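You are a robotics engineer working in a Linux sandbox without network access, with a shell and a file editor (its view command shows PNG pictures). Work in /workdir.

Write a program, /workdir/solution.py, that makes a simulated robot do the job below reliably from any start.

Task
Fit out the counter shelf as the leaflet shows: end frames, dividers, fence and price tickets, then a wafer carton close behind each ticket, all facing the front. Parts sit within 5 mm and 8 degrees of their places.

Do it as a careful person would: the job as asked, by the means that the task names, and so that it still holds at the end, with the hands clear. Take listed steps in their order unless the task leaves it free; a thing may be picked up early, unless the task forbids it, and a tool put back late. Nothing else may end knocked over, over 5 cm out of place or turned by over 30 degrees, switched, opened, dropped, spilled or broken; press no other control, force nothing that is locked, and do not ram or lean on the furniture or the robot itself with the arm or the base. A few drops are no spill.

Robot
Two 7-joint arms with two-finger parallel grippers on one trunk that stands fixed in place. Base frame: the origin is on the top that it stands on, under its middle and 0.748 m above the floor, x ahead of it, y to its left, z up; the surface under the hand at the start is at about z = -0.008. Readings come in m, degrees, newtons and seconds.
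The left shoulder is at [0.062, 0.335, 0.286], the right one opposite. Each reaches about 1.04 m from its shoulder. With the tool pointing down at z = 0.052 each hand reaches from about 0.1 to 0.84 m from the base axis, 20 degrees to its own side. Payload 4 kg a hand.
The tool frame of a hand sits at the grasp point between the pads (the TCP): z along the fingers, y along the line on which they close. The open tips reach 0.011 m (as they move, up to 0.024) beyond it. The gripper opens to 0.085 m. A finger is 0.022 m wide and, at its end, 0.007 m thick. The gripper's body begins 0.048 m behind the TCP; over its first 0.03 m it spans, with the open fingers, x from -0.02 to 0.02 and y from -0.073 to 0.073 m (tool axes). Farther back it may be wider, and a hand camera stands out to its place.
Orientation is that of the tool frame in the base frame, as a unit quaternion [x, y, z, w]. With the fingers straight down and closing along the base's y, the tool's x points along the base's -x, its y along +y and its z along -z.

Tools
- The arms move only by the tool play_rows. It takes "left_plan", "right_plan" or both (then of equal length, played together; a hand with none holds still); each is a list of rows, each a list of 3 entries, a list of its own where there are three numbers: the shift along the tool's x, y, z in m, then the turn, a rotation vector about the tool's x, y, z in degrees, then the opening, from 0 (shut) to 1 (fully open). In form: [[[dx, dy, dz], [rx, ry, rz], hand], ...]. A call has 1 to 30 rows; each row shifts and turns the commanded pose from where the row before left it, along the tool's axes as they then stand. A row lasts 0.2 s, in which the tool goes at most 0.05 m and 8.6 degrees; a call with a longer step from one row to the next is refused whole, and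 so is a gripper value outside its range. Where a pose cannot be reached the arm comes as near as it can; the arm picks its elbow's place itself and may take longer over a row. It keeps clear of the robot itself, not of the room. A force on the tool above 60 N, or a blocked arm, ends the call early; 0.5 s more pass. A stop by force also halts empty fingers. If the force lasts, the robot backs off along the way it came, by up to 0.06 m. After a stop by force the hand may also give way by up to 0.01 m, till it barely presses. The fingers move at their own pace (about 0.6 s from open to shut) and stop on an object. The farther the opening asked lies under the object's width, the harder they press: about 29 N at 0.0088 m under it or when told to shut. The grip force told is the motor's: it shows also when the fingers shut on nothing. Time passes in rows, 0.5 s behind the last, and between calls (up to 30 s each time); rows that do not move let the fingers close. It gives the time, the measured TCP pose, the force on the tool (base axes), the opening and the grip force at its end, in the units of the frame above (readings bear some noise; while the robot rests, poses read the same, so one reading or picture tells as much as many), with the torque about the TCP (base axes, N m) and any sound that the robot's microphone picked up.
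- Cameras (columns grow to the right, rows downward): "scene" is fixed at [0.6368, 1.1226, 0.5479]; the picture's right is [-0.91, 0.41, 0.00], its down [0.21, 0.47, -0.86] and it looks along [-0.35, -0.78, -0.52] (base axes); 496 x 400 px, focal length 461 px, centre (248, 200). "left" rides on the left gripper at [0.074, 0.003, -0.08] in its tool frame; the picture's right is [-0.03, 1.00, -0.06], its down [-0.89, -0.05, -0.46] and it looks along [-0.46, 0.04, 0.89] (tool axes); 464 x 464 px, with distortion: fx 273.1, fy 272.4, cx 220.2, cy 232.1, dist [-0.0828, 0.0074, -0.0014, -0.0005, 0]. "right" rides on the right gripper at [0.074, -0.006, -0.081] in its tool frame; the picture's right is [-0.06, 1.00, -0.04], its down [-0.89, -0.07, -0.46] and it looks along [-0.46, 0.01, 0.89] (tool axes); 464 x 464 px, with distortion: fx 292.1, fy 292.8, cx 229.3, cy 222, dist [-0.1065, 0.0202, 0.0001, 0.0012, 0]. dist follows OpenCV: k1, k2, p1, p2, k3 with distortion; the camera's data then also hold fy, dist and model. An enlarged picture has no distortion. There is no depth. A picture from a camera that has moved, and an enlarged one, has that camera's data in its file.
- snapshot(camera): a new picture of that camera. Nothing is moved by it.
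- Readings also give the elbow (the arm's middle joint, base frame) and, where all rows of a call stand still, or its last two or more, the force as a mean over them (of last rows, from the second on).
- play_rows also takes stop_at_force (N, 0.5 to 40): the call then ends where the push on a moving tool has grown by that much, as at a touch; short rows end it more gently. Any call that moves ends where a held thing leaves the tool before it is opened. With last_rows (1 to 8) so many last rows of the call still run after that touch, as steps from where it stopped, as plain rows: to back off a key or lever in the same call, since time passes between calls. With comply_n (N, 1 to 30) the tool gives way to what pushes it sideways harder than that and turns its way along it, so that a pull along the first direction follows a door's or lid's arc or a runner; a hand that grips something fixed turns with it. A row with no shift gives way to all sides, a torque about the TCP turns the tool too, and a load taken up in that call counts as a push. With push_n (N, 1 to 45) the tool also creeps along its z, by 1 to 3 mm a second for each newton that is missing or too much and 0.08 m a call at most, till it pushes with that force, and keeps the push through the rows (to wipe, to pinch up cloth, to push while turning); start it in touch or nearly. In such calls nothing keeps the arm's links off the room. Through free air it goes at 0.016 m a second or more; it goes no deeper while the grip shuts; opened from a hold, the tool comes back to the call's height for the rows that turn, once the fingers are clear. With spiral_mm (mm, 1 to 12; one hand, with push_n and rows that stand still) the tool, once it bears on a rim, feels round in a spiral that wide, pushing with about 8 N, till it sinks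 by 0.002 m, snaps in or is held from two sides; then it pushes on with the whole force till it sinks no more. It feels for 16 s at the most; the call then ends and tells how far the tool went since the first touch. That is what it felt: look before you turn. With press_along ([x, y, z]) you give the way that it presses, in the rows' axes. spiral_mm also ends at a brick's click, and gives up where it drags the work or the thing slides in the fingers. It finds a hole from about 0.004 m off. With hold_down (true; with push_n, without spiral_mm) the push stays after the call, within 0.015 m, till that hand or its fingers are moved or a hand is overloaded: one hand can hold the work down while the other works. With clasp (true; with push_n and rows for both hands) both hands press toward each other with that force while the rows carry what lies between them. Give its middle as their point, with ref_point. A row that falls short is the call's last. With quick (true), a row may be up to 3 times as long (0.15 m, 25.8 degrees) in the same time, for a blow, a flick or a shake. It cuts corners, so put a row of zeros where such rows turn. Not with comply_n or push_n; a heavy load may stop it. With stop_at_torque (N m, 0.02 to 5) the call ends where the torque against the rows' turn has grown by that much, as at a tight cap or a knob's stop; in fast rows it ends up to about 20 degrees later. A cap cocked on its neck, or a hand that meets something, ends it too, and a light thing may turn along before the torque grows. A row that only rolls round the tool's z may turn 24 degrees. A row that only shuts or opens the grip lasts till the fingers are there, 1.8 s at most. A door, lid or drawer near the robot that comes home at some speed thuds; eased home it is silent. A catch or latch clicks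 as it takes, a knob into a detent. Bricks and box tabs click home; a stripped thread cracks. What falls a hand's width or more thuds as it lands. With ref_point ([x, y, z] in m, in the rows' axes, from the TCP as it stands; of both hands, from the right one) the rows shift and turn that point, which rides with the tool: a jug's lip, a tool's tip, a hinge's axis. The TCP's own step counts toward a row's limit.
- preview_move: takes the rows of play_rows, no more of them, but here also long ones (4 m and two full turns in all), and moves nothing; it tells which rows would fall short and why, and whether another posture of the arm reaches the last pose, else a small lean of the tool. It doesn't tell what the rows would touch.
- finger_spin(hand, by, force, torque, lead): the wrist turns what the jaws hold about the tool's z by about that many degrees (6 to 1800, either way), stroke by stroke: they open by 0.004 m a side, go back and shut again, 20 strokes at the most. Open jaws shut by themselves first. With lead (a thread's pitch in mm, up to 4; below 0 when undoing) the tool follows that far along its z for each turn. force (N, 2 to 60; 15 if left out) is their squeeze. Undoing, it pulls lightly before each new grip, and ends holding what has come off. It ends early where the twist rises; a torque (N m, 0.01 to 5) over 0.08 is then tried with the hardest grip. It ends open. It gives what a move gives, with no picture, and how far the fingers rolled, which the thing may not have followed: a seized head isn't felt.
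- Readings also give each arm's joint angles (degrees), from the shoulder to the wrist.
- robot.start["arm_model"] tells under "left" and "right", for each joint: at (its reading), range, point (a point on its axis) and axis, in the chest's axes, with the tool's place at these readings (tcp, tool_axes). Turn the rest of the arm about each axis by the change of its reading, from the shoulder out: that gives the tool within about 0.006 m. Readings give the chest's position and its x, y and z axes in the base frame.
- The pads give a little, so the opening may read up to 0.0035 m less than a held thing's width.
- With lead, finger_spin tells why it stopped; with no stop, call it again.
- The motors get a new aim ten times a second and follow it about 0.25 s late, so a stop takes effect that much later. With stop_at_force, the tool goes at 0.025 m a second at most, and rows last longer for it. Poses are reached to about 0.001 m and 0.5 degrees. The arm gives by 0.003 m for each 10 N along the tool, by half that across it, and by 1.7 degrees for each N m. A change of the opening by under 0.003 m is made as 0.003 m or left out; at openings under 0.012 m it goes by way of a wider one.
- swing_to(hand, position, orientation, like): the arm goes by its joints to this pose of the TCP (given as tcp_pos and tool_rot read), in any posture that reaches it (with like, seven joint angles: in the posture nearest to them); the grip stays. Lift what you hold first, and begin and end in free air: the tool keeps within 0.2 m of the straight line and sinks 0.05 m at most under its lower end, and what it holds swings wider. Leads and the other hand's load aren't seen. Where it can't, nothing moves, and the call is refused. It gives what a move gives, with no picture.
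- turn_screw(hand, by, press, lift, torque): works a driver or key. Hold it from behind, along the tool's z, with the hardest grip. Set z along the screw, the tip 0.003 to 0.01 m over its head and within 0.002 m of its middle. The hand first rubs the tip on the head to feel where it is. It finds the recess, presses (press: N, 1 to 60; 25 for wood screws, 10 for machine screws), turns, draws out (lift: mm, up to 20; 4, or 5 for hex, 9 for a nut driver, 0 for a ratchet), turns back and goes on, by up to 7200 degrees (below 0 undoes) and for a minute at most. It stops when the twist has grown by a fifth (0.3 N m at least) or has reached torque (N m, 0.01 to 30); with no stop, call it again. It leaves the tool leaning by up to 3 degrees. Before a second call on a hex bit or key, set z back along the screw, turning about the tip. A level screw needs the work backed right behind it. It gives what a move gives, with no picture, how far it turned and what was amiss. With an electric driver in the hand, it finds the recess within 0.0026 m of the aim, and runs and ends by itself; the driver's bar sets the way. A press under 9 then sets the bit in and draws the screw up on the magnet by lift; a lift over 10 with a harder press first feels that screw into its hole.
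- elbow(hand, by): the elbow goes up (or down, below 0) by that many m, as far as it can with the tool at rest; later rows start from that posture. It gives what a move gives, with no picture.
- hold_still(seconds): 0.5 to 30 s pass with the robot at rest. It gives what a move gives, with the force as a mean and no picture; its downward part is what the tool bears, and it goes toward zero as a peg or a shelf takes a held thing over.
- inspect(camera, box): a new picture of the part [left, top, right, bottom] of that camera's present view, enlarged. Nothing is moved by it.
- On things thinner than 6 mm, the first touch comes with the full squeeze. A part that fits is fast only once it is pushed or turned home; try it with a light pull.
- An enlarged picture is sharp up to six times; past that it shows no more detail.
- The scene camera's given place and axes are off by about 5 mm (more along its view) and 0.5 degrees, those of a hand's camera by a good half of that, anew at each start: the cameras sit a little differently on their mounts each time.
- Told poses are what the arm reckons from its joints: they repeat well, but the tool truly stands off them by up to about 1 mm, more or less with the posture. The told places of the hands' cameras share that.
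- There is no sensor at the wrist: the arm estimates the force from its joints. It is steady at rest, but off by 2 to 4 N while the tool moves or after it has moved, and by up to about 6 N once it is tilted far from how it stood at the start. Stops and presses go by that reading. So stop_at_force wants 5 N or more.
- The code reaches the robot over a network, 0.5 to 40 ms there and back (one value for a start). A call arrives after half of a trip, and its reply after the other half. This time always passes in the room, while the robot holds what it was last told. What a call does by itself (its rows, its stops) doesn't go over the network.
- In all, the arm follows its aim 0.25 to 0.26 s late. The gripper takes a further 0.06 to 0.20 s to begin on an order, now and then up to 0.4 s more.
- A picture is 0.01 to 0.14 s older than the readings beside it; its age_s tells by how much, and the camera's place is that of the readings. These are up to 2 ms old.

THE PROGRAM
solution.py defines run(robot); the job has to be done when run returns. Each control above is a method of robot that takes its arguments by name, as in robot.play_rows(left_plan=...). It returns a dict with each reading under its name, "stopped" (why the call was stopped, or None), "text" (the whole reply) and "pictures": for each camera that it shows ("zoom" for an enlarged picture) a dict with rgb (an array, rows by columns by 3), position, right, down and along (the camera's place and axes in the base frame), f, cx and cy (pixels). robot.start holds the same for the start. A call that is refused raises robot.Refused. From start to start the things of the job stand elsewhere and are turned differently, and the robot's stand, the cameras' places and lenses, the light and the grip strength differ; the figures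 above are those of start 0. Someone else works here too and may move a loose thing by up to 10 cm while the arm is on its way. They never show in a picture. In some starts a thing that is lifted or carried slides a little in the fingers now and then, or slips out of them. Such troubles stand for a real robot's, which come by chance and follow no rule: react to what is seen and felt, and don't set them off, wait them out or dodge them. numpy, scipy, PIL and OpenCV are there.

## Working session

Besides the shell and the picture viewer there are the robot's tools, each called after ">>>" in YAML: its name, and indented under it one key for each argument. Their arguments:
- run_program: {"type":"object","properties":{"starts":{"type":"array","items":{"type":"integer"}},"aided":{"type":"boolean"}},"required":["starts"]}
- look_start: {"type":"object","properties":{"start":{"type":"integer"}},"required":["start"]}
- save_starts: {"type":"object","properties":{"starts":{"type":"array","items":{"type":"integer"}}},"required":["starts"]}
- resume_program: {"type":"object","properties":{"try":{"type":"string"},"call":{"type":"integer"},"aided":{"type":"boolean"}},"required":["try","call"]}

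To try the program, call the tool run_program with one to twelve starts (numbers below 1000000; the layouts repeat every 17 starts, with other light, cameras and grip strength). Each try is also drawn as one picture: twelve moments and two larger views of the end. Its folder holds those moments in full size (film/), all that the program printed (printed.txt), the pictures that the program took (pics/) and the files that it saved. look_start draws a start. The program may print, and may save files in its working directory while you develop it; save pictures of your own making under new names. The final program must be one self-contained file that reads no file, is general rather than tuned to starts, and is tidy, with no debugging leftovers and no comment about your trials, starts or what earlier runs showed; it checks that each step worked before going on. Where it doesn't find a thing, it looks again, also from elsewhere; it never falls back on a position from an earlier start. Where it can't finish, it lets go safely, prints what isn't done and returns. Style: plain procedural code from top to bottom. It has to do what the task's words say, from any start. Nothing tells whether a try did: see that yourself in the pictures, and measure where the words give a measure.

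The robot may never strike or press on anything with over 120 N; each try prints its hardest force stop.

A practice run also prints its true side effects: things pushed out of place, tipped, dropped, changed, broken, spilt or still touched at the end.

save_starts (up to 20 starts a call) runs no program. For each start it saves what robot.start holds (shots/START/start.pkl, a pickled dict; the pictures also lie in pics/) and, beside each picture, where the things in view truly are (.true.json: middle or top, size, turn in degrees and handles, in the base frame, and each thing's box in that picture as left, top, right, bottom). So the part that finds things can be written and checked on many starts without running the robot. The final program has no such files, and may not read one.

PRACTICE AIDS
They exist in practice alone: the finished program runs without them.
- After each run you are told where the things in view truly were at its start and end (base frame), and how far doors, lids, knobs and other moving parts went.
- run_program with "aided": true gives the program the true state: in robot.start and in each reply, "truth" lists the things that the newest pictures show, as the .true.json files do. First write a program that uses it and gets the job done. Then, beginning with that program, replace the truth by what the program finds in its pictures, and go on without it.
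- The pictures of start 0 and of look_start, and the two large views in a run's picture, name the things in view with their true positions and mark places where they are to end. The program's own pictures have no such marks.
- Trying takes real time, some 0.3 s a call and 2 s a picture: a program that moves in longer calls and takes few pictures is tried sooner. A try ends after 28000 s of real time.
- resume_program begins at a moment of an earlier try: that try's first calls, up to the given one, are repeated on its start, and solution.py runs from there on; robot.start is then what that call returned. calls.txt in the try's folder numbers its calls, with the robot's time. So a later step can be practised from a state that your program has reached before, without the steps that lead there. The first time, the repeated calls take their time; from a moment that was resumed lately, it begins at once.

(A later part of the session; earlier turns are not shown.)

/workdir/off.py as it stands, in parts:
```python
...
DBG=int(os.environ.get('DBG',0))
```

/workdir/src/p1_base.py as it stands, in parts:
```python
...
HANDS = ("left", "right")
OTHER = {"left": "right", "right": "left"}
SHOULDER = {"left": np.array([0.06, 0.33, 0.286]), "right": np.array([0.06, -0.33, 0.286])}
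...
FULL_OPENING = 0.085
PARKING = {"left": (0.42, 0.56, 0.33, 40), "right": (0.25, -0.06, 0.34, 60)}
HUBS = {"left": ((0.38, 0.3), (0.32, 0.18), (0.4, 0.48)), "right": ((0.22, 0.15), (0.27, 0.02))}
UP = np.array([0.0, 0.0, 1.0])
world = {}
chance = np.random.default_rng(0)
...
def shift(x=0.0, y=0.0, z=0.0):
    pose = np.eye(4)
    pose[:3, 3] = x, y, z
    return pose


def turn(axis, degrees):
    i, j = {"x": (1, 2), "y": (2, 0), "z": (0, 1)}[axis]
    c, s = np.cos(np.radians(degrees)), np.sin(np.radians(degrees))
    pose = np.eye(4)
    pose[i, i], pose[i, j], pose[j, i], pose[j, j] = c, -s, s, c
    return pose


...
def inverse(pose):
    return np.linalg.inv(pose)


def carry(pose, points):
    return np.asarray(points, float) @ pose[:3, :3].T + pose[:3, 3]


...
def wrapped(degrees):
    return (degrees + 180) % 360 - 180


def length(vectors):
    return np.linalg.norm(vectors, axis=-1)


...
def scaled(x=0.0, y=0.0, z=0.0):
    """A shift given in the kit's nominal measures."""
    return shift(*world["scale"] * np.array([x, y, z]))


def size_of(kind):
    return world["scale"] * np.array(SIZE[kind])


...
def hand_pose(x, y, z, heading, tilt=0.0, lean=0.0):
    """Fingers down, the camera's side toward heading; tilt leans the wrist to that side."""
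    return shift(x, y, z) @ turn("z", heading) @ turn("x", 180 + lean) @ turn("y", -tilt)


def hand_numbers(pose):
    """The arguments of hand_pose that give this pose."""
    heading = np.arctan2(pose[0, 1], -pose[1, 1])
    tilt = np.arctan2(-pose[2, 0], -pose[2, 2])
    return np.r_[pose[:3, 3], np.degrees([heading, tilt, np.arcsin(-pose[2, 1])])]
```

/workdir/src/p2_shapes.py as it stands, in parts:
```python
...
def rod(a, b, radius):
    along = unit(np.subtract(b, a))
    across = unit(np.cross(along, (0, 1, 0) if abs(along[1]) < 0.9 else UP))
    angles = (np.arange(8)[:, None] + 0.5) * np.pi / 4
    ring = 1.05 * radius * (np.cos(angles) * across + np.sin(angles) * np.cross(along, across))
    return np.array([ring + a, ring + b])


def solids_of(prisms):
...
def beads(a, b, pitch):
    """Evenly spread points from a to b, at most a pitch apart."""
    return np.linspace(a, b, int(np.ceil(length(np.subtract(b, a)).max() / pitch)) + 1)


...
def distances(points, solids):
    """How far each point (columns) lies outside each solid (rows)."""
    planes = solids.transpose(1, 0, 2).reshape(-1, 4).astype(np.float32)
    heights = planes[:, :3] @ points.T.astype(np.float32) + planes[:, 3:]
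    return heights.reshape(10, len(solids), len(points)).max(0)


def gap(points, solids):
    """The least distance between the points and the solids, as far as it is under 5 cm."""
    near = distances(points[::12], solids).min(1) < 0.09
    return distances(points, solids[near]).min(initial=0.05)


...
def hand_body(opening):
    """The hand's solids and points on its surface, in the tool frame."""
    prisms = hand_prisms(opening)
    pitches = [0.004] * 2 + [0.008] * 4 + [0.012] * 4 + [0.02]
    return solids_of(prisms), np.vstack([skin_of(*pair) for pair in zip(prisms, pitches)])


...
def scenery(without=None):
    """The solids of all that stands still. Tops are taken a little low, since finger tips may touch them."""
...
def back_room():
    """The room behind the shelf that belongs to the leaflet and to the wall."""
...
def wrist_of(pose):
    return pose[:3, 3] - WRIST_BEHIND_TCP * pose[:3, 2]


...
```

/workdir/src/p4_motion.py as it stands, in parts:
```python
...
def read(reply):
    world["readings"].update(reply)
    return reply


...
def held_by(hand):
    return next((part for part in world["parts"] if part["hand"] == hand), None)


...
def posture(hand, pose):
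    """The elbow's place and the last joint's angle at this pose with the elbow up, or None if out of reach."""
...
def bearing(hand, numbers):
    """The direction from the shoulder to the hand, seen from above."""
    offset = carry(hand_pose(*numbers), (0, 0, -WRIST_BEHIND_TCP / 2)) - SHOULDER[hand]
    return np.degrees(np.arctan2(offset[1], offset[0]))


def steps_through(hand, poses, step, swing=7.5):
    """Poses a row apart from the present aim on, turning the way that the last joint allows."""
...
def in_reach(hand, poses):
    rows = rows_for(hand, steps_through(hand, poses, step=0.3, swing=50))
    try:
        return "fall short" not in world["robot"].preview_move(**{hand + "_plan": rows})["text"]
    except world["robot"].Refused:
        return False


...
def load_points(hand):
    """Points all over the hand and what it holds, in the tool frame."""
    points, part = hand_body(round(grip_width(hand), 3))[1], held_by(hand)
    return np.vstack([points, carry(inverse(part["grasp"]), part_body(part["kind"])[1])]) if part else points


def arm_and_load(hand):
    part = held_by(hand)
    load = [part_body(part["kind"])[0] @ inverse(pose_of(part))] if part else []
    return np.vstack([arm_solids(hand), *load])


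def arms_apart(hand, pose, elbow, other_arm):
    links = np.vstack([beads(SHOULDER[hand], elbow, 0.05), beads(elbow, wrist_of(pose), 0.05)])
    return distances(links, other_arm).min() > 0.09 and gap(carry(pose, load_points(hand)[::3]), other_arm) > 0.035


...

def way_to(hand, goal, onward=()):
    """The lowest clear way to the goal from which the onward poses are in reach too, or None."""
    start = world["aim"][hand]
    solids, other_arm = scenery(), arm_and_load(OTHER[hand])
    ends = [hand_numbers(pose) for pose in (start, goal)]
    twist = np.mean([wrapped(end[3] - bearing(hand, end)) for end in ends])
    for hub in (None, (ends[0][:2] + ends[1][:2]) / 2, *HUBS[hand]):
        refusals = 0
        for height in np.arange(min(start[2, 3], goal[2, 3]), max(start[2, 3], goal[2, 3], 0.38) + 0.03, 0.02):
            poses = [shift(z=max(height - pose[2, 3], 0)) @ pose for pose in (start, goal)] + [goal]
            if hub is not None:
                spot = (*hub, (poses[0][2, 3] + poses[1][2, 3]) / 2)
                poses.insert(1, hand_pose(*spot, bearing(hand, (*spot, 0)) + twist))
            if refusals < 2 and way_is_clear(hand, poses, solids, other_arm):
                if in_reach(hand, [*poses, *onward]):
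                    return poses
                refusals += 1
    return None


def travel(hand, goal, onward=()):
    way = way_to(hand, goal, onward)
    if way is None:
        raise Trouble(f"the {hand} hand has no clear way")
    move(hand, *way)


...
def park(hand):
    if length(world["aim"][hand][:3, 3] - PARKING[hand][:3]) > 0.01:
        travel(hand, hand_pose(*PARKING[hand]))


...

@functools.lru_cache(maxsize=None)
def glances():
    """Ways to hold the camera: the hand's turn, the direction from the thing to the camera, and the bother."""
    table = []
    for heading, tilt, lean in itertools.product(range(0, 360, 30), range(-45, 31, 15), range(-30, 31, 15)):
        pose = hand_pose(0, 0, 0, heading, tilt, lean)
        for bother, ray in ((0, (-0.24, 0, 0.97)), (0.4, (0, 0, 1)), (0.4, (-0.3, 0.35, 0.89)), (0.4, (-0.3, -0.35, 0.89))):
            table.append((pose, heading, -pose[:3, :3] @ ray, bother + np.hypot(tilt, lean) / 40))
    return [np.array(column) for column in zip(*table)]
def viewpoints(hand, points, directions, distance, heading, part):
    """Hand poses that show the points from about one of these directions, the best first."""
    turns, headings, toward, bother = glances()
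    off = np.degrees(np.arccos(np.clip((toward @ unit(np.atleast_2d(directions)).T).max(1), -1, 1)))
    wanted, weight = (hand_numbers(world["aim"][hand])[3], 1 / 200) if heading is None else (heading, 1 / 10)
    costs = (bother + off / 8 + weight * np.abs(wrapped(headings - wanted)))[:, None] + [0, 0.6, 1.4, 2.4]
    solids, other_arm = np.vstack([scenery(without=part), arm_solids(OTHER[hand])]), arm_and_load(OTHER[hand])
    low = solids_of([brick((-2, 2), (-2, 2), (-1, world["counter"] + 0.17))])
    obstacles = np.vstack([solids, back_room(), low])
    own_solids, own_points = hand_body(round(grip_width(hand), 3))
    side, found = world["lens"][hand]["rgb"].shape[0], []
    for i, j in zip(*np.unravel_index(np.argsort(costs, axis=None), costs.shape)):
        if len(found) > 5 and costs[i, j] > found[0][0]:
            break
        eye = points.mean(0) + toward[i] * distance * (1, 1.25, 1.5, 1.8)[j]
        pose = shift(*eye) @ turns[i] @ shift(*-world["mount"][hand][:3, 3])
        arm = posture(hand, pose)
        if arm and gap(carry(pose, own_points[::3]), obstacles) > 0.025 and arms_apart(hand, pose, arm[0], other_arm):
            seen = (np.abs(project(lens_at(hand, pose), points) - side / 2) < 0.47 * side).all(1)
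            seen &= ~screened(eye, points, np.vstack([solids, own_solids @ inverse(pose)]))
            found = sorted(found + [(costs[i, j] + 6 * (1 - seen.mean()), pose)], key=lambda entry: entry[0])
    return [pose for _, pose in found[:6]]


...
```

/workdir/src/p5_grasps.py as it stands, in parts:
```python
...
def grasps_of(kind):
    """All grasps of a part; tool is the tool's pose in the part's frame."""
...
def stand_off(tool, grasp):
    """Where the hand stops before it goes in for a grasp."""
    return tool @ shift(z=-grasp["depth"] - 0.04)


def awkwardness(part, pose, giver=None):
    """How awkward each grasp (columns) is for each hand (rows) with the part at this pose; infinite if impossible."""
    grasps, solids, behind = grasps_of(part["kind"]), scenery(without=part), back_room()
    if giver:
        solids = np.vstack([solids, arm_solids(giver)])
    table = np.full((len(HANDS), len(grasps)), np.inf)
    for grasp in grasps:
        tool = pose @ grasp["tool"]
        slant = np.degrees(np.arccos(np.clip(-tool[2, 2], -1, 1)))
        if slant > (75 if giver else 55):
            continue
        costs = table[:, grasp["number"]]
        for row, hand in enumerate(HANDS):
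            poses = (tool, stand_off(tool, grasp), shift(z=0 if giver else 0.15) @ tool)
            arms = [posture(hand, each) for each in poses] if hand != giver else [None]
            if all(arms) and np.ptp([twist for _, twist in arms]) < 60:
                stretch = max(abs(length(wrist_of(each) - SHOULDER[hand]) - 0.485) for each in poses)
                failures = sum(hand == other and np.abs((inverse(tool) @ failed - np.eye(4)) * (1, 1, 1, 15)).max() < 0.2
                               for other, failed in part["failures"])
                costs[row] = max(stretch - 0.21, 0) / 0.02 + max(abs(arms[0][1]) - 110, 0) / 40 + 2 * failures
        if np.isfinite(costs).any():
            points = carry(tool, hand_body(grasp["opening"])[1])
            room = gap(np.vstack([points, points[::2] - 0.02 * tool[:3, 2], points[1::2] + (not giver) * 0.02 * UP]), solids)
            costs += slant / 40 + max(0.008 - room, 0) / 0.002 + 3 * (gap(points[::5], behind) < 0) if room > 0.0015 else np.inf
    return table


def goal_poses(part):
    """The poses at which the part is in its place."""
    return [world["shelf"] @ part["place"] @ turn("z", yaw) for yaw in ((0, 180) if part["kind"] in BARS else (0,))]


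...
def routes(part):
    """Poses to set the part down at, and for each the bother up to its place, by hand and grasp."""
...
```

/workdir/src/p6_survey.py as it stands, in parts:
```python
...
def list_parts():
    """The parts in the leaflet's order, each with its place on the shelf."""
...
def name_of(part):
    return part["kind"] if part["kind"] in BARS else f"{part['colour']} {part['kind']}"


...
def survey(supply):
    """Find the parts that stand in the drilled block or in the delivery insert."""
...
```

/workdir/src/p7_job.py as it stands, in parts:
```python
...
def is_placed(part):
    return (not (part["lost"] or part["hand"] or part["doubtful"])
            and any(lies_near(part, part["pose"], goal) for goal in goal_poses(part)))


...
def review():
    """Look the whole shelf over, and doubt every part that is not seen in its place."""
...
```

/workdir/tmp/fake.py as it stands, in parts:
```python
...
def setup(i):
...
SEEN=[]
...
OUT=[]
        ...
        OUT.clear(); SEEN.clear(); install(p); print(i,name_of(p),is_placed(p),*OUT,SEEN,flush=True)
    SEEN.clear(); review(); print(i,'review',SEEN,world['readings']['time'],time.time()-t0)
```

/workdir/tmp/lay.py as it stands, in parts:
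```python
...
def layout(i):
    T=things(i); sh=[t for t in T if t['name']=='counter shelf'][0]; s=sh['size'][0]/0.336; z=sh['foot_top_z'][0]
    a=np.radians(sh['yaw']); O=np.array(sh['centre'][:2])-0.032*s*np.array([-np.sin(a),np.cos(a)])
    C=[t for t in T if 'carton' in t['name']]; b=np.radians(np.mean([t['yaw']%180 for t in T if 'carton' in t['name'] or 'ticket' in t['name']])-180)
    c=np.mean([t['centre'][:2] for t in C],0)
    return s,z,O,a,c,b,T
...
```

```bash
cd /workdir; cat tmp/o1.txt tmp/o2.txt; top -b -n1 | head -12; env | grep -i thread
```

```text
0 end frame True L(0,0)>-155(0) [9, 8, 7, 9]
0 end frame True L(0,0)>156(0) [9, 7, 6, 8]
0 divider True L(0,0)>-78(0) [9, 6, 5, 9]
0 divider True L(0,0)>0(0) [9, 6, 5, 9]
0 divider True L(0,0)>78(0) [9, 5, 4, 7]
0 red ticket True L(10,0)>-117(10) [10, 6, 2, 7]
The yellow ticket: the right hand has no clear way.
The yellow ticket: the right hand has no clear way.
The yellow ticket: the right hand has no clear way.
The yellow ticket: the right hand has no clear way.
The yellow ticket: the right hand has no clear way.
The yellow ticket: the right hand has no clear way.
The yellow ticket: the right hand has no clear way.
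0 yellow ticket False R-HO R-HO R-HO [10]
The green ticket: the right hand has no clear way.
The green ticket: the right hand has no clear way.
The green ticket: the right hand has no clear way.
The green ticket: the right hand has no clear way.
The green ticket: the right hand has no clear way.
The green ticket: the right hand has no clear way.
The green ticket: the right hand has no clear way.
0 green ticket False [9]
The purple ticket: the right hand has no clear way.
The purple ticket: the right hand has no clear way.
The purple ticket: the right hand has no clear way.
The purple ticket: the right hand has no clear way.
The purple ticket: the right hand has no clear way.
The purple ticket: the right hand has no clear way.
The purple ticket: the right hand has no clear way.
0 purple ticket False [10]
0 fence True L(0,0)>0(0) [9, 8, 6, 8]
0 red carton True L(0,0)>-117(0) [10, 3, 3, 8]
4 end frame True L(0,0)>-155(0) [9, 7, 6, 9]
4 end frame True L(10,0)>156(10) [9, 7, 6, 8]
4 divider True L(0,0)>-78(0) [9, 6, 4, 9]
4 divider True L(0,0)>0(0) [9, 6, 4, 9]
4 divider True L(0,0)>78(0) [9, 6, 4, 9]
4 red ticket True L(32,0)>-38(32) L(0,0)>-116(0) [8, 4, 1, 6, 10, 6, 2, 7]
4 yellow ticket True L(32,6)>-38(31) [8, 4, 1, 6]
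The green ticket: no hand can get at it.
The green ticket: no hand can get at it.
The green ticket: no hand can get at it.
The green ticket: no hand can get at it.
The green ticket: no hand can get at it.
The green ticket: no hand can get at it.
The green ticket: no hand can get at it.
4 green ticket False L-HO L-HO L-HO L-HO L-HO L-HO L-HO [8, 4, 4, 4, 4, 4, 4, 4]
The purple ticket: no hand can get at it.
The purple ticket: no hand can get at it.
The purple ticket: no hand can get at it.
The purple ticket: no hand can get at it.
The purple ticket: no hand can get at it.
The purple ticket: no hand can get at it.
The purple ticket: no hand can get at it.
4 purple ticket False [7, 7, 7, 7, 7, 7]
4 fence True L(0,0)>0(0) [7, 6, 7, 8]
4 red carton True L(20,0)>-116(19) [8, 3, 4, 8]
top - 03:41:28 up  1:12,  0 users,  load average: 3.98, 3.46, 2.07
Tasks: 85 total, 4 running, 81 sleep, 0 d-sleep, 0 stopped, 0 zombie
%Cpu(s): 97.6 us,  0.0 sy,  0.0 ni,  0.0 id,  0.0 wa,  0.0 hi,  0.0 si,  2.4 st 
MiB Mem :   3984.7 total,   3322.4 free,    496.4 used,    389.5 buff/cache     
MiB Swap:      0.0 total,      0.0 free,      0.0 used.   3488.3 avail Mem 

  PID USER      PR  NI    VIRT    RES    SHR S  %CPU  %MEM     TIME+ COMMAND
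 3317 agent     20   0  522696 126628  53740 R 101.9   3.1   9:48.78 python3.13
 3318 agent     20   0  520608 124556  53744 R  97.1   3.1   9:33.81 python3.13
    1 root      10 -10   65744  13364   9968 S   0.0   0.3   0:16.66 process_a+
    2 root      20   0       0      0      0 S   0.0   0.0   0:00.00 kthreadd
    3 root      20   0       0      0      0 S   0.0   0.0   0:00.00 pool_work+
```

```bash
cd /workdir; python3 - <<'E'
s=open('src/p4_motion.py').read()
a=s.index('def arms_apart'); b=s.index('def way_to')
s=s[:a]+'''def elbow_room(pose, elbow, points, other_arm):
    """The gap between the other arm and a forearm with these points of its hand."""
    return min(distances(beads(elbow, wrist_of(pose), 0.03), other_arm).min() - 0.045, gap(carry(pose, points[::3]), other_arm))


def way_is_clear(hand, poses, solids, other_arm):
    """Check a way that goes straight up, across and straight down; near its ends it may pass things closely."""
    points, start = load_points(hand), world["aim"][hand]
    tight = min(0.001, *(gap(carry(pose, points), solids) - 0.001 for pose in (start, poses[-1])))
    all_solids, reached = np.vstack([solids, back_room()]), None
    for pose in steps_through(hand, poses, step=0.015):
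        arm = posture(hand, pose)
        if reached and (arm is None or abs(arm[1] - reached[1]) > 60):
            return False
        reached = arm
        near_end = any(np.allclose(pose[:2], end[:2], atol=1e-5) for end in (start, poses[-1]))
        if gap(carry(pose, points), solids if near_end else all_solids) < (tight if near_end else 0.018):
            return False
        from_ends = min(length((pose - end)[:2, 3]) for end in (start, poses[-1]))
        if arm and elbow_room(pose, arm[0], points, other_arm) < min(0.005 + from_ends / 3, 0.035):
            return False
    return True


'''+s[b:]
s=s.replace('''        if arm and gap(carry(pose, own_points[::3]), obstacles) > 0.025 and arms_apart(hand, pose, arm[0], other_arm):''','''        if arm and gap(carry(pose, own_points[::3]), obstacles) > 0.025 and elbow_room(pose, arm[0], own_points, other_arm) > 0.04:''')
open('src/p4_motion.py','w').write(s)
s=open('src/p5_grasps.py').read()
s=s.replace('''def awkwardness(''','''@functools.lru_cache(maxsize=None)
def parked_shoulder(hand):
    """The shoulder and the upper arm of a parked arm."""
    elbow = posture(hand, hand_pose(*PARKING[hand]))[0]
    return solids_of([rod(SHOULDER[hand], elbow, 0.05), rod(SHOULDER[hand] - 0.06 * UP, SHOULDER[hand] + 0.05 * UP, 0.06)])


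def awkwardness(''')
a=s.index("        costs = table[:, grasp"); b=s.index("def goal_poses")
s=s[:a]+'''        costs, points = table[:, grasp["number"]], hand_body(grasp["opening"])[1]
        poses = (tool, stand_off(tool, grasp), shift(z=0 if giver else 0.13) @ tool)
        for row, hand in enumerate(HANDS):
            arms = [posture(hand, each) for each in poses] if hand != giver else [None]
            if not all(arms) or np.ptp([twist for _, twist in arms]) > 60:
                continue
            room = min(elbow_room(poses[i], arms[i][0], points, parked_shoulder(OTHER[hand])) for i in (0, 2))
            stretch = max(abs(length(wrist_of(each) - SHOULDER[hand]) - 0.485) for each in poses)
            failures = sum(hand == other and np.abs((inverse(tool) @ failed - np.eye(4)) * (1, 1, 1, 15)).max() < 0.2
                           for other, failed in part["failures"])
            costs[row] = (crampedness(room, 0.012, 0.04) + crampedness(0.24 - stretch, 0, 0.03) / 2
                          + max(abs(arms[0][1]) - 110, 0) / 40 + slant / 40 + 2 * failures)
        if np.isfinite(costs).any():
            points = carry(tool, points)
            swept = [points, points[::2] - 0.02 * tool[:3, 2]] + [points[i::3] + 0.015 * (1 + i) * UP for i in range(3) if not giver]
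            costs += crampedness(gap(np.vstack(swept), solids), 0.0015, 0.008) + 3 * (gap(points[::5], behind) < 0)
    return table


'''+s[b:]
s=s.replace('''def awkwardness(''','''def crampedness(room, least, ample):
    return 3 * max(ample - room, 0) / (ample - least) if room > least else np.inf


def awkwardness(''')
open('src/p5_grasps.py','w').write(s)
E
cat > tmp/f3.py <<'E'
__name__='x'; exec(open('/workdir/tmp/fake.py').read())
for i in map(int,sys.argv[1:]):
    t0=time.time(); SH=setup(i); park('right'); world['shelf']=SH; world['parts']=list_parts(); survey('block'); survey('insert'); line=[]
    for p in world['parts']:
        OUT.clear(); SEEN.clear()
        try:
            for k in range(6):
                if not is_placed(p): (pass_on if p['hand'] else take)(p)
        except Trouble as e:
            OUT.append('!!'+str(e)); p.update(hand=None,pose=goal_poses(p)[0])
        line.append(p['kind'][0]+':'+' '.join(OUT)+('*%d'%len(p['failures']) if p['failures'] else ''))
    review(); print(i,' | '.join(line).replace('(0,0)','').replace('(0)',''),round(world['readings']['time']),round(time.time()-t0),flush=True)
E
(timeout 560 python3 tmp/f3.py 0 1 2 3 > tmp/o1.txt 2>&1 & timeout 560 python3 tmp/f3.py 4 5 6 7 > tmp/o2.txt 2>&1; wait); cat tmp/o1.txt tmp/o2.txt
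```

```text
0 e:L>-155 | e:L>156 | d:L>-78 | d:L>0 | d:L>78 | t:L(10,0)>-117(10) | t:!!the right hand has no clear way*1 | t:R(0,6)>39 | t:!!the right hand has no clear way | f:!!the right hand has no clear way | c:!!the right hand has no clear way | c:!!the right hand has no clear way | c:!!the right hand has no clear way | c:R>117 363 45
Traceback (most recent call last):
  File "/workdir/tmp/f3.py", line 12, in <module>
    review(); print(i,' | '.join(line).replace('(0,0)','').replace('(0)',''),round(world['readings']['time']),round(time.time()-t0),flush=True)
    ~~~~~~^^
  File "/workdir/src/p7_job.py", line 247, in review
    park("right")
    ~~~~^^^^^^^^^
  File "/workdir/src/p4_motion.py", line 203, in park
    travel(hand, hand_pose(*PARKING[hand]))
    ~~~~~~^^^^^^^^^^^^^^^^^^^^^^^^^^^^^^^^^
  File "/workdir/src/p4_motion.py", line 188, in travel
    raise Trouble(f"the {hand} hand has no clear way")
x.Trouble: the right hand has no clear way
4 e:L>-155 | e:L(10,0)>156(10) | d:L>-78 | d:L>0 | d:L>78 | t:L(32,0)>-38(32) L>-116 | t:L(32,6)>-38(31) | t:L-HO !!no hand can get at it | t:!!no hand can get at it | f:L>0 | c:L(20,0)>-116(19) | c:L>-38 | c:L>39 | c:L>117 558 56
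Traceback (most recent call last):
  File "/workdir/tmp/f3.py", line 12, in <module>
    review(); print(i,' | '.join(line).replace('(0,0)','').replace('(0)',''),round(world['readings']['time']),round(time.time()-t0),flush=True)
    ~~~~~~^^
  File "/workdir/src/p7_job.py", line 247, in review
    park("right")
    ~~~~^^^^^^^^^
  File "/workdir/src/p4_motion.py", line 203, in park
    travel(hand, hand_pose(*PARKING[hand]))
    ~~~~~~^^^^^^^^^^^^^^^^^^^^^^^^^^^^^^^^^
  File "/workdir/src/p4_motion.py", line 188, in travel
    raise Trouble(f"the {hand} hand has no clear way")
x.Trouble: the right hand has no clear way
```

```bash
cd /workdir; cat >> tmp/fake.py <<'E'
if DBG:
    src=open('/workdir/src/p4_motion.py').read(); src=src[src.index('def way_is_clear'):src.index('def way_to')]
    for k in range(3): src=src.replace('return False','return WHY.append((%d,hand_numbers(pose).round(3).tolist()))'%k,1)
    exec(src); WHY=[]
    _wt=way_to
    def way_to(hand,goal,onward=()):
        WHY.clear(); w=_wt(hand,goal,onward)
        if w is None: print('NOWAY',hand,hand_numbers(world['aim'][hand]).round(3),hand_numbers(goal).round(3),bool(held_by(hand))); print('   ',*WHY[4::max(len(WHY)//6,1)],sep='\n    ')
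        return w
E
(DBG=1 timeout 560 python3 tmp/f3.py 0 > tmp/o1.txt 2>&1 & DBG=1 timeout 560 python3 tmp/f3.py 4 > tmp/o2.txt 2>&1; wait); head -24 tmp/o1.txt; head -30 tmp/o2.txt
```

```text
NOWAY right [   0.075    0.195    0.083 -132.      -0.       6.   ] [ 0.238  0.339  0.111 46.    -0.     0.   ] True
   
    (1, [0.081, 0.201, 0.163, -139.28, -0.0, 5.76])
    (2, [0.107, 0.224, 0.383, -168.4, -0.0, 4.8])
    (1, [0.081, 0.2, 0.263, -139.121, -0.0, 5.538])
    (1, [0.106, 0.185, 0.143, -153.828, -0.0, 4.714])
    (2, [0.228, 0.237, 0.363, 89.149, -0.0, 0.0])
    (0, [0.239, 0.325, 0.243, 49.073, -0.0, 0.0])
NOWAY right [ 0.233  0.335  0.092 46.    -0.     0.   ] [ 0.25 -0.06  0.34 60.   -0.   -0.  ] False
   
    (2, [0.233, 0.335, 0.105, 46.0, -0.0, 0.0])
    (2, [0.233, 0.335, 0.107, 46.0, -0.0, 0.0])
    (2, [0.233, 0.335, 0.107, 46.0, -0.0, 0.0])
    (2, [0.233, 0.335, 0.105, 46.0, -0.0, 0.0])
    (2, [0.233, 0.335, 0.106, 46.0, -0.0, 0.0])
    (2, [0.233, 0.335, 0.105, 46.0, -0.0, 0.0])
NOWAY right [ 0.233  0.335  0.092 46.    -0.     0.   ] [ 0.25 -0.06  0.34 60.   -0.   -0.  ] False
   
    (2, [0.233, 0.335, 0.105, 46.0, -0.0, 0.0])
    (2, [0.233, 0.335, 0.107, 46.0, -0.0, 0.0])
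    (2, [0.233, 0.335, 0.107, 46.0, -0.0, 0.0])
    (2, [0.233, 0.335, 0.105, 46.0, -0.0, 0.0])
    (2, [0.233, 0.335, 0.106, 46.0, -0.0, 0.0])
    (2, [0.233, 0.335, 0.105, 46.0, -0.0, 0.0])
4 e:L>-155 | e:L(10,0)>156(10) | d:L>-78 | d:L>0 | d:L>78 | t:L(32,0)>-38(32) L>-116 | t:L(32,6)>-38(31) | t:L-HO !!no hand can get at it | t:!!no hand can get at it | f:L>0 | c:L(20,0)>-116(19) | c:L>-38 | c:L>39 | c:L>117 558 60
```

```bash
cd /workdir; python3 - <<'E'
s=open('src/p1_base.py').read()
s=s.replace('"left": (0.42, 0.56, 0.33, 40)','"left": (0.22, 0.6, 0.34, 50)')
a=s.index('HUBS = '); s=s[:a]+s[s.index('\n',a)+1:]
open('src/p1_base.py','w').write(s)
s=open('src/p4_motion.py').read()
a=s.index('def way_to'); b=s.index('def travel')
s=s[:a]+'''def possible_ways(hand, goal):
    """Ways up, across and down to the goal: the straight ones from low to high, then detours from short to long."""
    start = world["aim"][hand]
    ends = np.array([hand_numbers(start), hand_numbers(goal)])
    low, high = ends[:, 2].min(), max(*ends[:, 2], 0.38)

    def way(heights, hubs):
        up, down = (shift(z=max(height - pose[2, 3], 0)) @ pose for pose, height in zip((start, goal), heights))
        return [up, *hubs, down, goal]

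    for height in np.arange(low, high + 0.02, 0.02):
        yield way((height, height), [])
    ends[:, 3] = [wrapped(end[3] - bearing(hand, end)) for end in ends]
    detours = []
    for count in (1, 2) * 250:
        hubs = []
        for share in np.sort(chance.random(count)):
            hub = ends[0] + share * (ends[1] - ends[0]) + chance.normal(size=6) * (0.11, 0.11, 0, 20, 5, 0)
            hub[2] = chance.uniform(low, high)
            hub[3] += bearing(hand, (*hub[:3], 0))
            hubs.append(hand_pose(*hub))
        detours.append(way(chance.uniform(low, high, 2), hubs))
    yield from sorted((poses for poses in detours if all(posture(hand, pose) for pose in poses[1:])),
                      key=lambda poses: length(np.diff([start, *poses], axis=0)[:, :3, 3]).sum())


def way_to(hand, goal, onward=()):
    """A clear way to the goal from which the onward poses are in reach too, or None."""
    solids, other_arm = scenery(), arm_and_load(OTHER[hand])
    clear = (poses for poses in possible_ways(hand, goal) if way_is_clear(hand, poses, solids, other_arm))
    refused = []
    for poses in clear:
        if refused.count(len(poses)) < 2 or len(poses) > 3:
            if in_reach(hand, [*poses, *onward]):
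                return poses
            refused.append(len(poses))
        if len(refused) > 7:
            break
    return None


'''+s[b:]
open('src/p4_motion.py','w').write(s)
s=open('tmp/fake.py').read()
s=s.replace("src.index('def way_to')]","src.index('def possible_ways')]")
open('tmp/fake.py','w').write(s)
E
cat > tmp/f4.py <<'E'
__name__='x'; exec(open('/workdir/tmp/fake.py').read())
for i in map(int,sys.argv[1:]):
    SH=setup(i); world['shelf']=SH; world['parts']=list_parts(); look_round=lambda *a:[]; polish=lambda p,P,*a,**k:(P,1,1); park=rise=lambda h:0; survey('block'); survey('insert')
    for p in world['parts'][:5]: p['pose']=goal_poses(p)[0]
    for p in world['parts'][5:]:
      if p['kind']!='fence':
        G=grasps_of(p['kind']); b=np.array([g['bother'] for g in G]); pose=p['pose']
        A=np.min([awkwardness(p,pose@shift(z=.008)@turn('x',l)@shift(z=-.008))+abs(l)/6 for l in((0,-3,3,-6,6) if p['kind']=='ticket' else (0,))],0)+b
        P,T=routes(p); tot=A+T.min(0); r,n=np.unravel_index(tot.argmin(),tot.shape)
        print(i,name_of(p).ljust(14),'dL',int(1000*length((pose[:3,3]-SHOULDER['left'])[:2])),'pick',A.min(1).round(1),'place',(T[0]+b).min(1).round(1),'direct',(A+T[0]).min(1).round(1),'best',tot.min(1).round(1),HANDS[r],hand_numbers(pose@G[n]['tool'])[3:5].round(),T[:,r,n].argmin(),flush=True)
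      p['pose']=goal_poses(p)[0]
E
(timeout 560 python3 tmp/f4.py 0 1 2 3 4 5 6 7 8 > tmp/o1.txt 2>&1 & timeout 560 python3 tmp/f4.py 9 10 11 12 13 14 15 16 > tmp/o2.txt 2>&1; wait); cat tmp/o1.txt tmp/o2.txt | python3 -c "
import sys,re
n=0
for l in sys.stdin:
    b=min(map(float,re.search(r'best \[(.*?)\]',l).group(1).split())); n+=not l.endswith(' 0\n')
    if b>7.5: print(l,end='')
print(n)"
```

```text
0 yellow ticket  dL 138 pick [inf 5.7] place [0.4 1.2] direct [inf inf] best [ inf 15.7] right [-132.   20.] 2
1 red ticket     dL 104 pick [2.5 2.8] place [0.  2.6] direct [9.5 inf] best [7.6 9.8] left [-130.   32.] 3
1 yellow ticket  dL 206 pick [inf 3.4] place [0.  1.9] direct [inf inf] best [ inf 11.6] right [-130.   -0.] 5
1 green ticket   dL 146 pick [inf 4.8] place [0.8 0.6] direct [inf inf] best [ inf 14.3] right [-130.   -0.] 3
2 red ticket     dL 183 pick [inf 5.3] place [0.  3.4] direct [inf inf] best [ inf 13.7] right [-132.   -0.] 8
2 yellow ticket  dL 141 pick [7.1 inf] place [0.  2.7] direct [inf inf] best [14.2  inf] left [48. 45.] 2
3 yellow ticket  dL 147 pick [inf 5.9] place [0.4 1.3] direct [inf inf] best [ inf 13.9] right [-133.   20.] 2
3 green ticket   dL 195 pick [inf 5.2] place [0.8 0.4] direct [inf inf] best [ inf 13.2] right [47. -0.] 3
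3 purple ticket  dL 105 pick [2.9 3.3] place [2.4 0.9] direct [inf inf] best [12.2  inf] left [-133.   32.] 2
4 red ticket     dL 102 pick [1.9 3.3] place [ 0. inf] direct [inf inf] best [ 8. inf] left [-138.   32.] 3
4 green ticket   dL 89 pick [4.7 inf] place [ 0. inf] direct [inf inf] best [inf inf] left [-48.  90.] 0
4 purple ticket  dL 132 pick [inf inf] place [0.4 inf] direct [inf inf] best [inf inf] left [-48.  90.] 0
5 red ticket     dL 171 pick [5.2 4. ] place [0.  2.4] direct [inf inf] best [ 9.7 11.3] left [-132.   20.] 3
5 green ticket   dL 126 pick [inf 7.8] place [0.4 1.1] direct [ inf 10.5] best [ inf 10.5] right [-131.   20.] 0
5 purple ticket  dL 80 pick [3.6 6.1] place [1.6 0.4] direct [inf inf] best [inf inf] left [139.  90.] 0
6 yellow ticket  dL 128 pick [inf inf] place [0.  3.3] direct [inf inf] best [inf inf] left [-44.  90.] 0
6 green ticket   dL 81 pick [4.9 7.4] place [0.4 3.3] direct [inf inf] best [inf inf] left [-44.  90.] 0
8 green ticket   dL 97 pick [5.1 inf] place [0.4 1.8] direct [inf inf] best [inf inf] left [131.  90.] 0
8 purple ticket  dL 142 pick [inf 9.2] place [1.3 1.3] direct [inf inf] best [inf inf] left [131.  90.] 0
9 red ticket     dL 84 pick [5.7 8.7] place [0.  4.3] direct [9.6 inf] best [9.6 inf] left [-134.   45.] 0
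9 yellow ticket  dL 158 pick [inf 5.4] place [0.  3.7] direct [inf inf] best [ inf 14.2] right [ 46. -20.] 3
9 green ticket   dL 129 pick [inf inf] place [0.4 3.3] direct [inf inf] best [inf inf] left [-44.  90.] 0
10 purple ticket  dL 83 pick [2.6 6.8] place [1.9 0. ] direct [inf inf] best [inf inf] left [-51.  90.] 0
11 red ticket     dL 196 pick [2.4 0. ] place [0. 3.] direct [ inf 13.1] best [7.9 9.2] left [-128.   10.] 2
11 yellow ticket  dL 154 pick [inf inf] place [0.7 2. ] direct [inf inf] best [inf inf] left [-38.  90.] 0
11 green ticket   dL 216 pick [inf inf] place [2.2 1.8] direct [inf inf] best [inf inf] left [142.  90.] 0
11 purple ticket  dL 124 pick [2.6 1. ] place [3.8 3.1] direct [inf 8.7] best [inf 8.7] right [-128.   -0.] 0
12 red ticket     dL 169 pick [4.7 4.4] place [0.  3.4] direct [inf inf] best [10.3 11.7] left [-142.   32.] 3
12 yellow ticket  dL 136 pick [5.5 inf] place [0.  2.4] direct [7.7 inf] best [7.7 inf] left [38. 45.] 0
12 green ticket   dL 94 pick [2.7 6.3] place [0.5 1.5] direct [inf inf] best [inf inf] left [-52.  90.] 0
13 red ticket     dL 134 pick [ 5. inf] place [0.  3.5] direct [inf inf] best [11.2  inf] left [45. 45.] 3
13 green ticket   dL 93 pick [2.8 inf] place [0.  1.7] direct [inf inf] best [inf inf] left [-45.  90.] 0
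13 purple ticket  dL 150 pick [5.1 4.9] place [1.2 0.7] direct [inf inf] best [inf inf] left [135.  90.] 0
14 red ticket     dL 103 pick [2.3 inf] place [0.  3.3] direct [inf inf] best [9.5 inf] left [40. 45.] 4
14 yellow ticket  dL 144 pick [ 5. inf] place [0.  2.4] direct [7.8 inf] best [7.8 inf] left [40. 45.] 0
15 green ticket   dL 143 pick [inf inf] place [0.8 3.9] direct [inf inf] best [inf inf] left [140.  90.] 0
15 purple ticket  dL 107 pick [2.2 2.1] place [2.6 inf] direct [inf inf] best [inf inf] left [140.  90.] 0
16 yellow ticket  dL 153 pick [inf 7.1] place [0.4 5.1] direct [inf inf] best [inf inf] left [138.  90.] 0
16 green ticket   dL 195 pick [1.6 0.2] place [1.3 inf] direct [inf inf] best [inf inf] left [138.  90.] 0
16 purple ticket  dL 219 pick [6.7 4.7] place [3.3 inf] direct [inf inf] best [inf inf] left [138.  90.] 0
17
```

```bash
cd /workdir; cat > tmp/f5.py <<'E'
__name__='x'; exec(open('/workdir/tmp/fake.py').read())
for i,col in ((4,'purple'),(6,'yellow'),(9,'green'),(11,'yellow'),(11,'green'),(15,'green')):
    SH=setup(i); world['shelf']=SH; world['parts']=list_parts(); look_round=lambda *a:[]; polish=lambda p,P,*a,**k:(P,1,1); park=rise=lambda h:0; survey('block'); survey('insert')
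    for p in world['parts'][:5]: p['pose']=goal_poses(p)[0]
    s,z,O,a,c,b,T=layout(i); I=shift(*c,z+0.004)@turn('z',np.degrees(b))
    rel=lambda p:(1000*carry(inverse(I),p))[:2].round()
    print(i,'scale',round(s,3),'L base',rel(SHOULDER['left']),'pole',rel((0,0,0)),'R base',rel(SHOULDER['right']),'frame',rel(world['parts'][1]['pose'][:3,3]))
    for p in world['parts'][5:9]: p['lost']=True
    S=scenery()
    for x in(-.045,.045):
        P=I@scaled(x,-.0975); out=[]
        for pitch in(-75,-60,-45,-32,-20,0,20,32,45,60,75):
            best={}
            for off,lean,flip,d in itertools.product((-.014,0,.014),(0,3,6),(0,180),(0.013,)):
                tool=P@shift(z=.008)@turn('x',lean)@shift(off,0,size_of('ticket')[2]-.008)@turn('y',pitch)@turn('x',180)@turn('z',flip)@shift(z=d-.024)
                r=gap(carry(tool,hand_body(0.016)[1]),S)
                for h in HANDS:
                    if posture(h,tool): best[h]=max(best.get(h,-1),r)
            out.append('%d:%s/%s'%(pitch,*[round(1000*best[h]) if h in best else '-' for h in HANDS]))
        print('   ',x,*out)
E
python3 tmp/f5.py
```

```text
4 scale 0.988 L base [ -14. -225.] pole [250. -19.] R base [425. 267.] frame [-146.  -60.]
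    -0.045 -75:-17/- -60:-12/- -45:2/- -32:0/-10 -20:-/2 0:-/3 20:-/0 32:-/0 45:-14/-1 60:-8/-8 75:-10/-17
    0.045 -75:-10/- -60:-8/- -45:-/-3 -32:-/0 -20:-/0 0:-/3 20:-/2 32:7/7 45:10/10 60:-4/14 75:-17/-17
6 scale 1.033 L base [ -54. -229.] pole [225. -42.] R base [420. 231.] frame [-128.  -28.]
    -0.045 -75:-3/- -60:0/- -45:0/- -32:-/-2 -20:-/0 0:-/-1 20:-/3 32:-/2 45:-3/1 60:-5/-5 75:-16/-16
    0.045 -75:-8/- -60:-/- -45:-/1 -32:-/2 -20:-/3 0:-/3 20:2/2 32:-2/-2 45:-9/-6 60:-19/-19 75:-33/-33
9 scale 0.979 L base [ -50. -224.] pole [230. -38.] R base [425. 234.] frame [-136.  -32.]
    -0.045 -75:-5/- -60:1/- -45:2/- -32:-/-1 -20:-/3 0:-/0 20:-/3 32:-/0 45:-3/-1 60:-8/-8 75:-17/-17
    0.045 -75:-10/- -60:-14/- -45:-/-2 -32:-/0 -20:-/3 0:-/3 20:-3/2 32:0/0 45:-9/-9 60:-17/-17 75:-33/-33
11 scale 0.935 L base [-137. -213.] pole [160. -58.] R base [383. 193.] frame [-155.   10.]
    -0.045 -75:1/- -60:4/- -45:-/-5 -32:-/2 -20:-/-1 0:-/1 20:-2/1 32:-4/-4 45:-17/-17 60:-20/-20 75:-24/-21
    0.045 -75:-14/- -60:-/-12 -45:-/-2 -32:-/-1 -20:-/1 0:-/1 20:-15/-10 32:-20/-18 45:-25/-22 60:-33/-31 75:-28/-28
11 scale 0.935 L base [-137. -213.] pole [160. -58.] R base [383. 193.] frame [-155.   10.]
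    -0.045 -75:1/- -60:4/- -45:-/-5 -32:-/2 -20:-/-1 0:-/1 20:-2/1 32:-4/-4 45:-17/-17 60:-20/-20 75:-24/-21
    0.045 -75:-14/- -60:-/-12 -45:-/-2 -32:-/-1 -20:-/1 0:-/1 20:-15/-10 32:-20/-18 45:-25/-22 60:-33/-31 75:-28/-28
15 scale 1.015 L base [-121. -221.] pole [171. -55.] R base [385. 203.] frame [-135.  -25.]
    -0.045 -75:-2/- -60:-1/- -45:-/- -32:-/1 -20:-/-2 0:-/1 20:-/1 32:1/1 45:-18/-18 60:-17/-17 75:-17/-17
    0.045 -75:-12/- -60:-/- -45:-/1 -32:-/-2 -20:-/2 0:-/3 20:-7/-1 32:-20/-17 45:-19/-16 60:-23/-23 75:-23/-23
```

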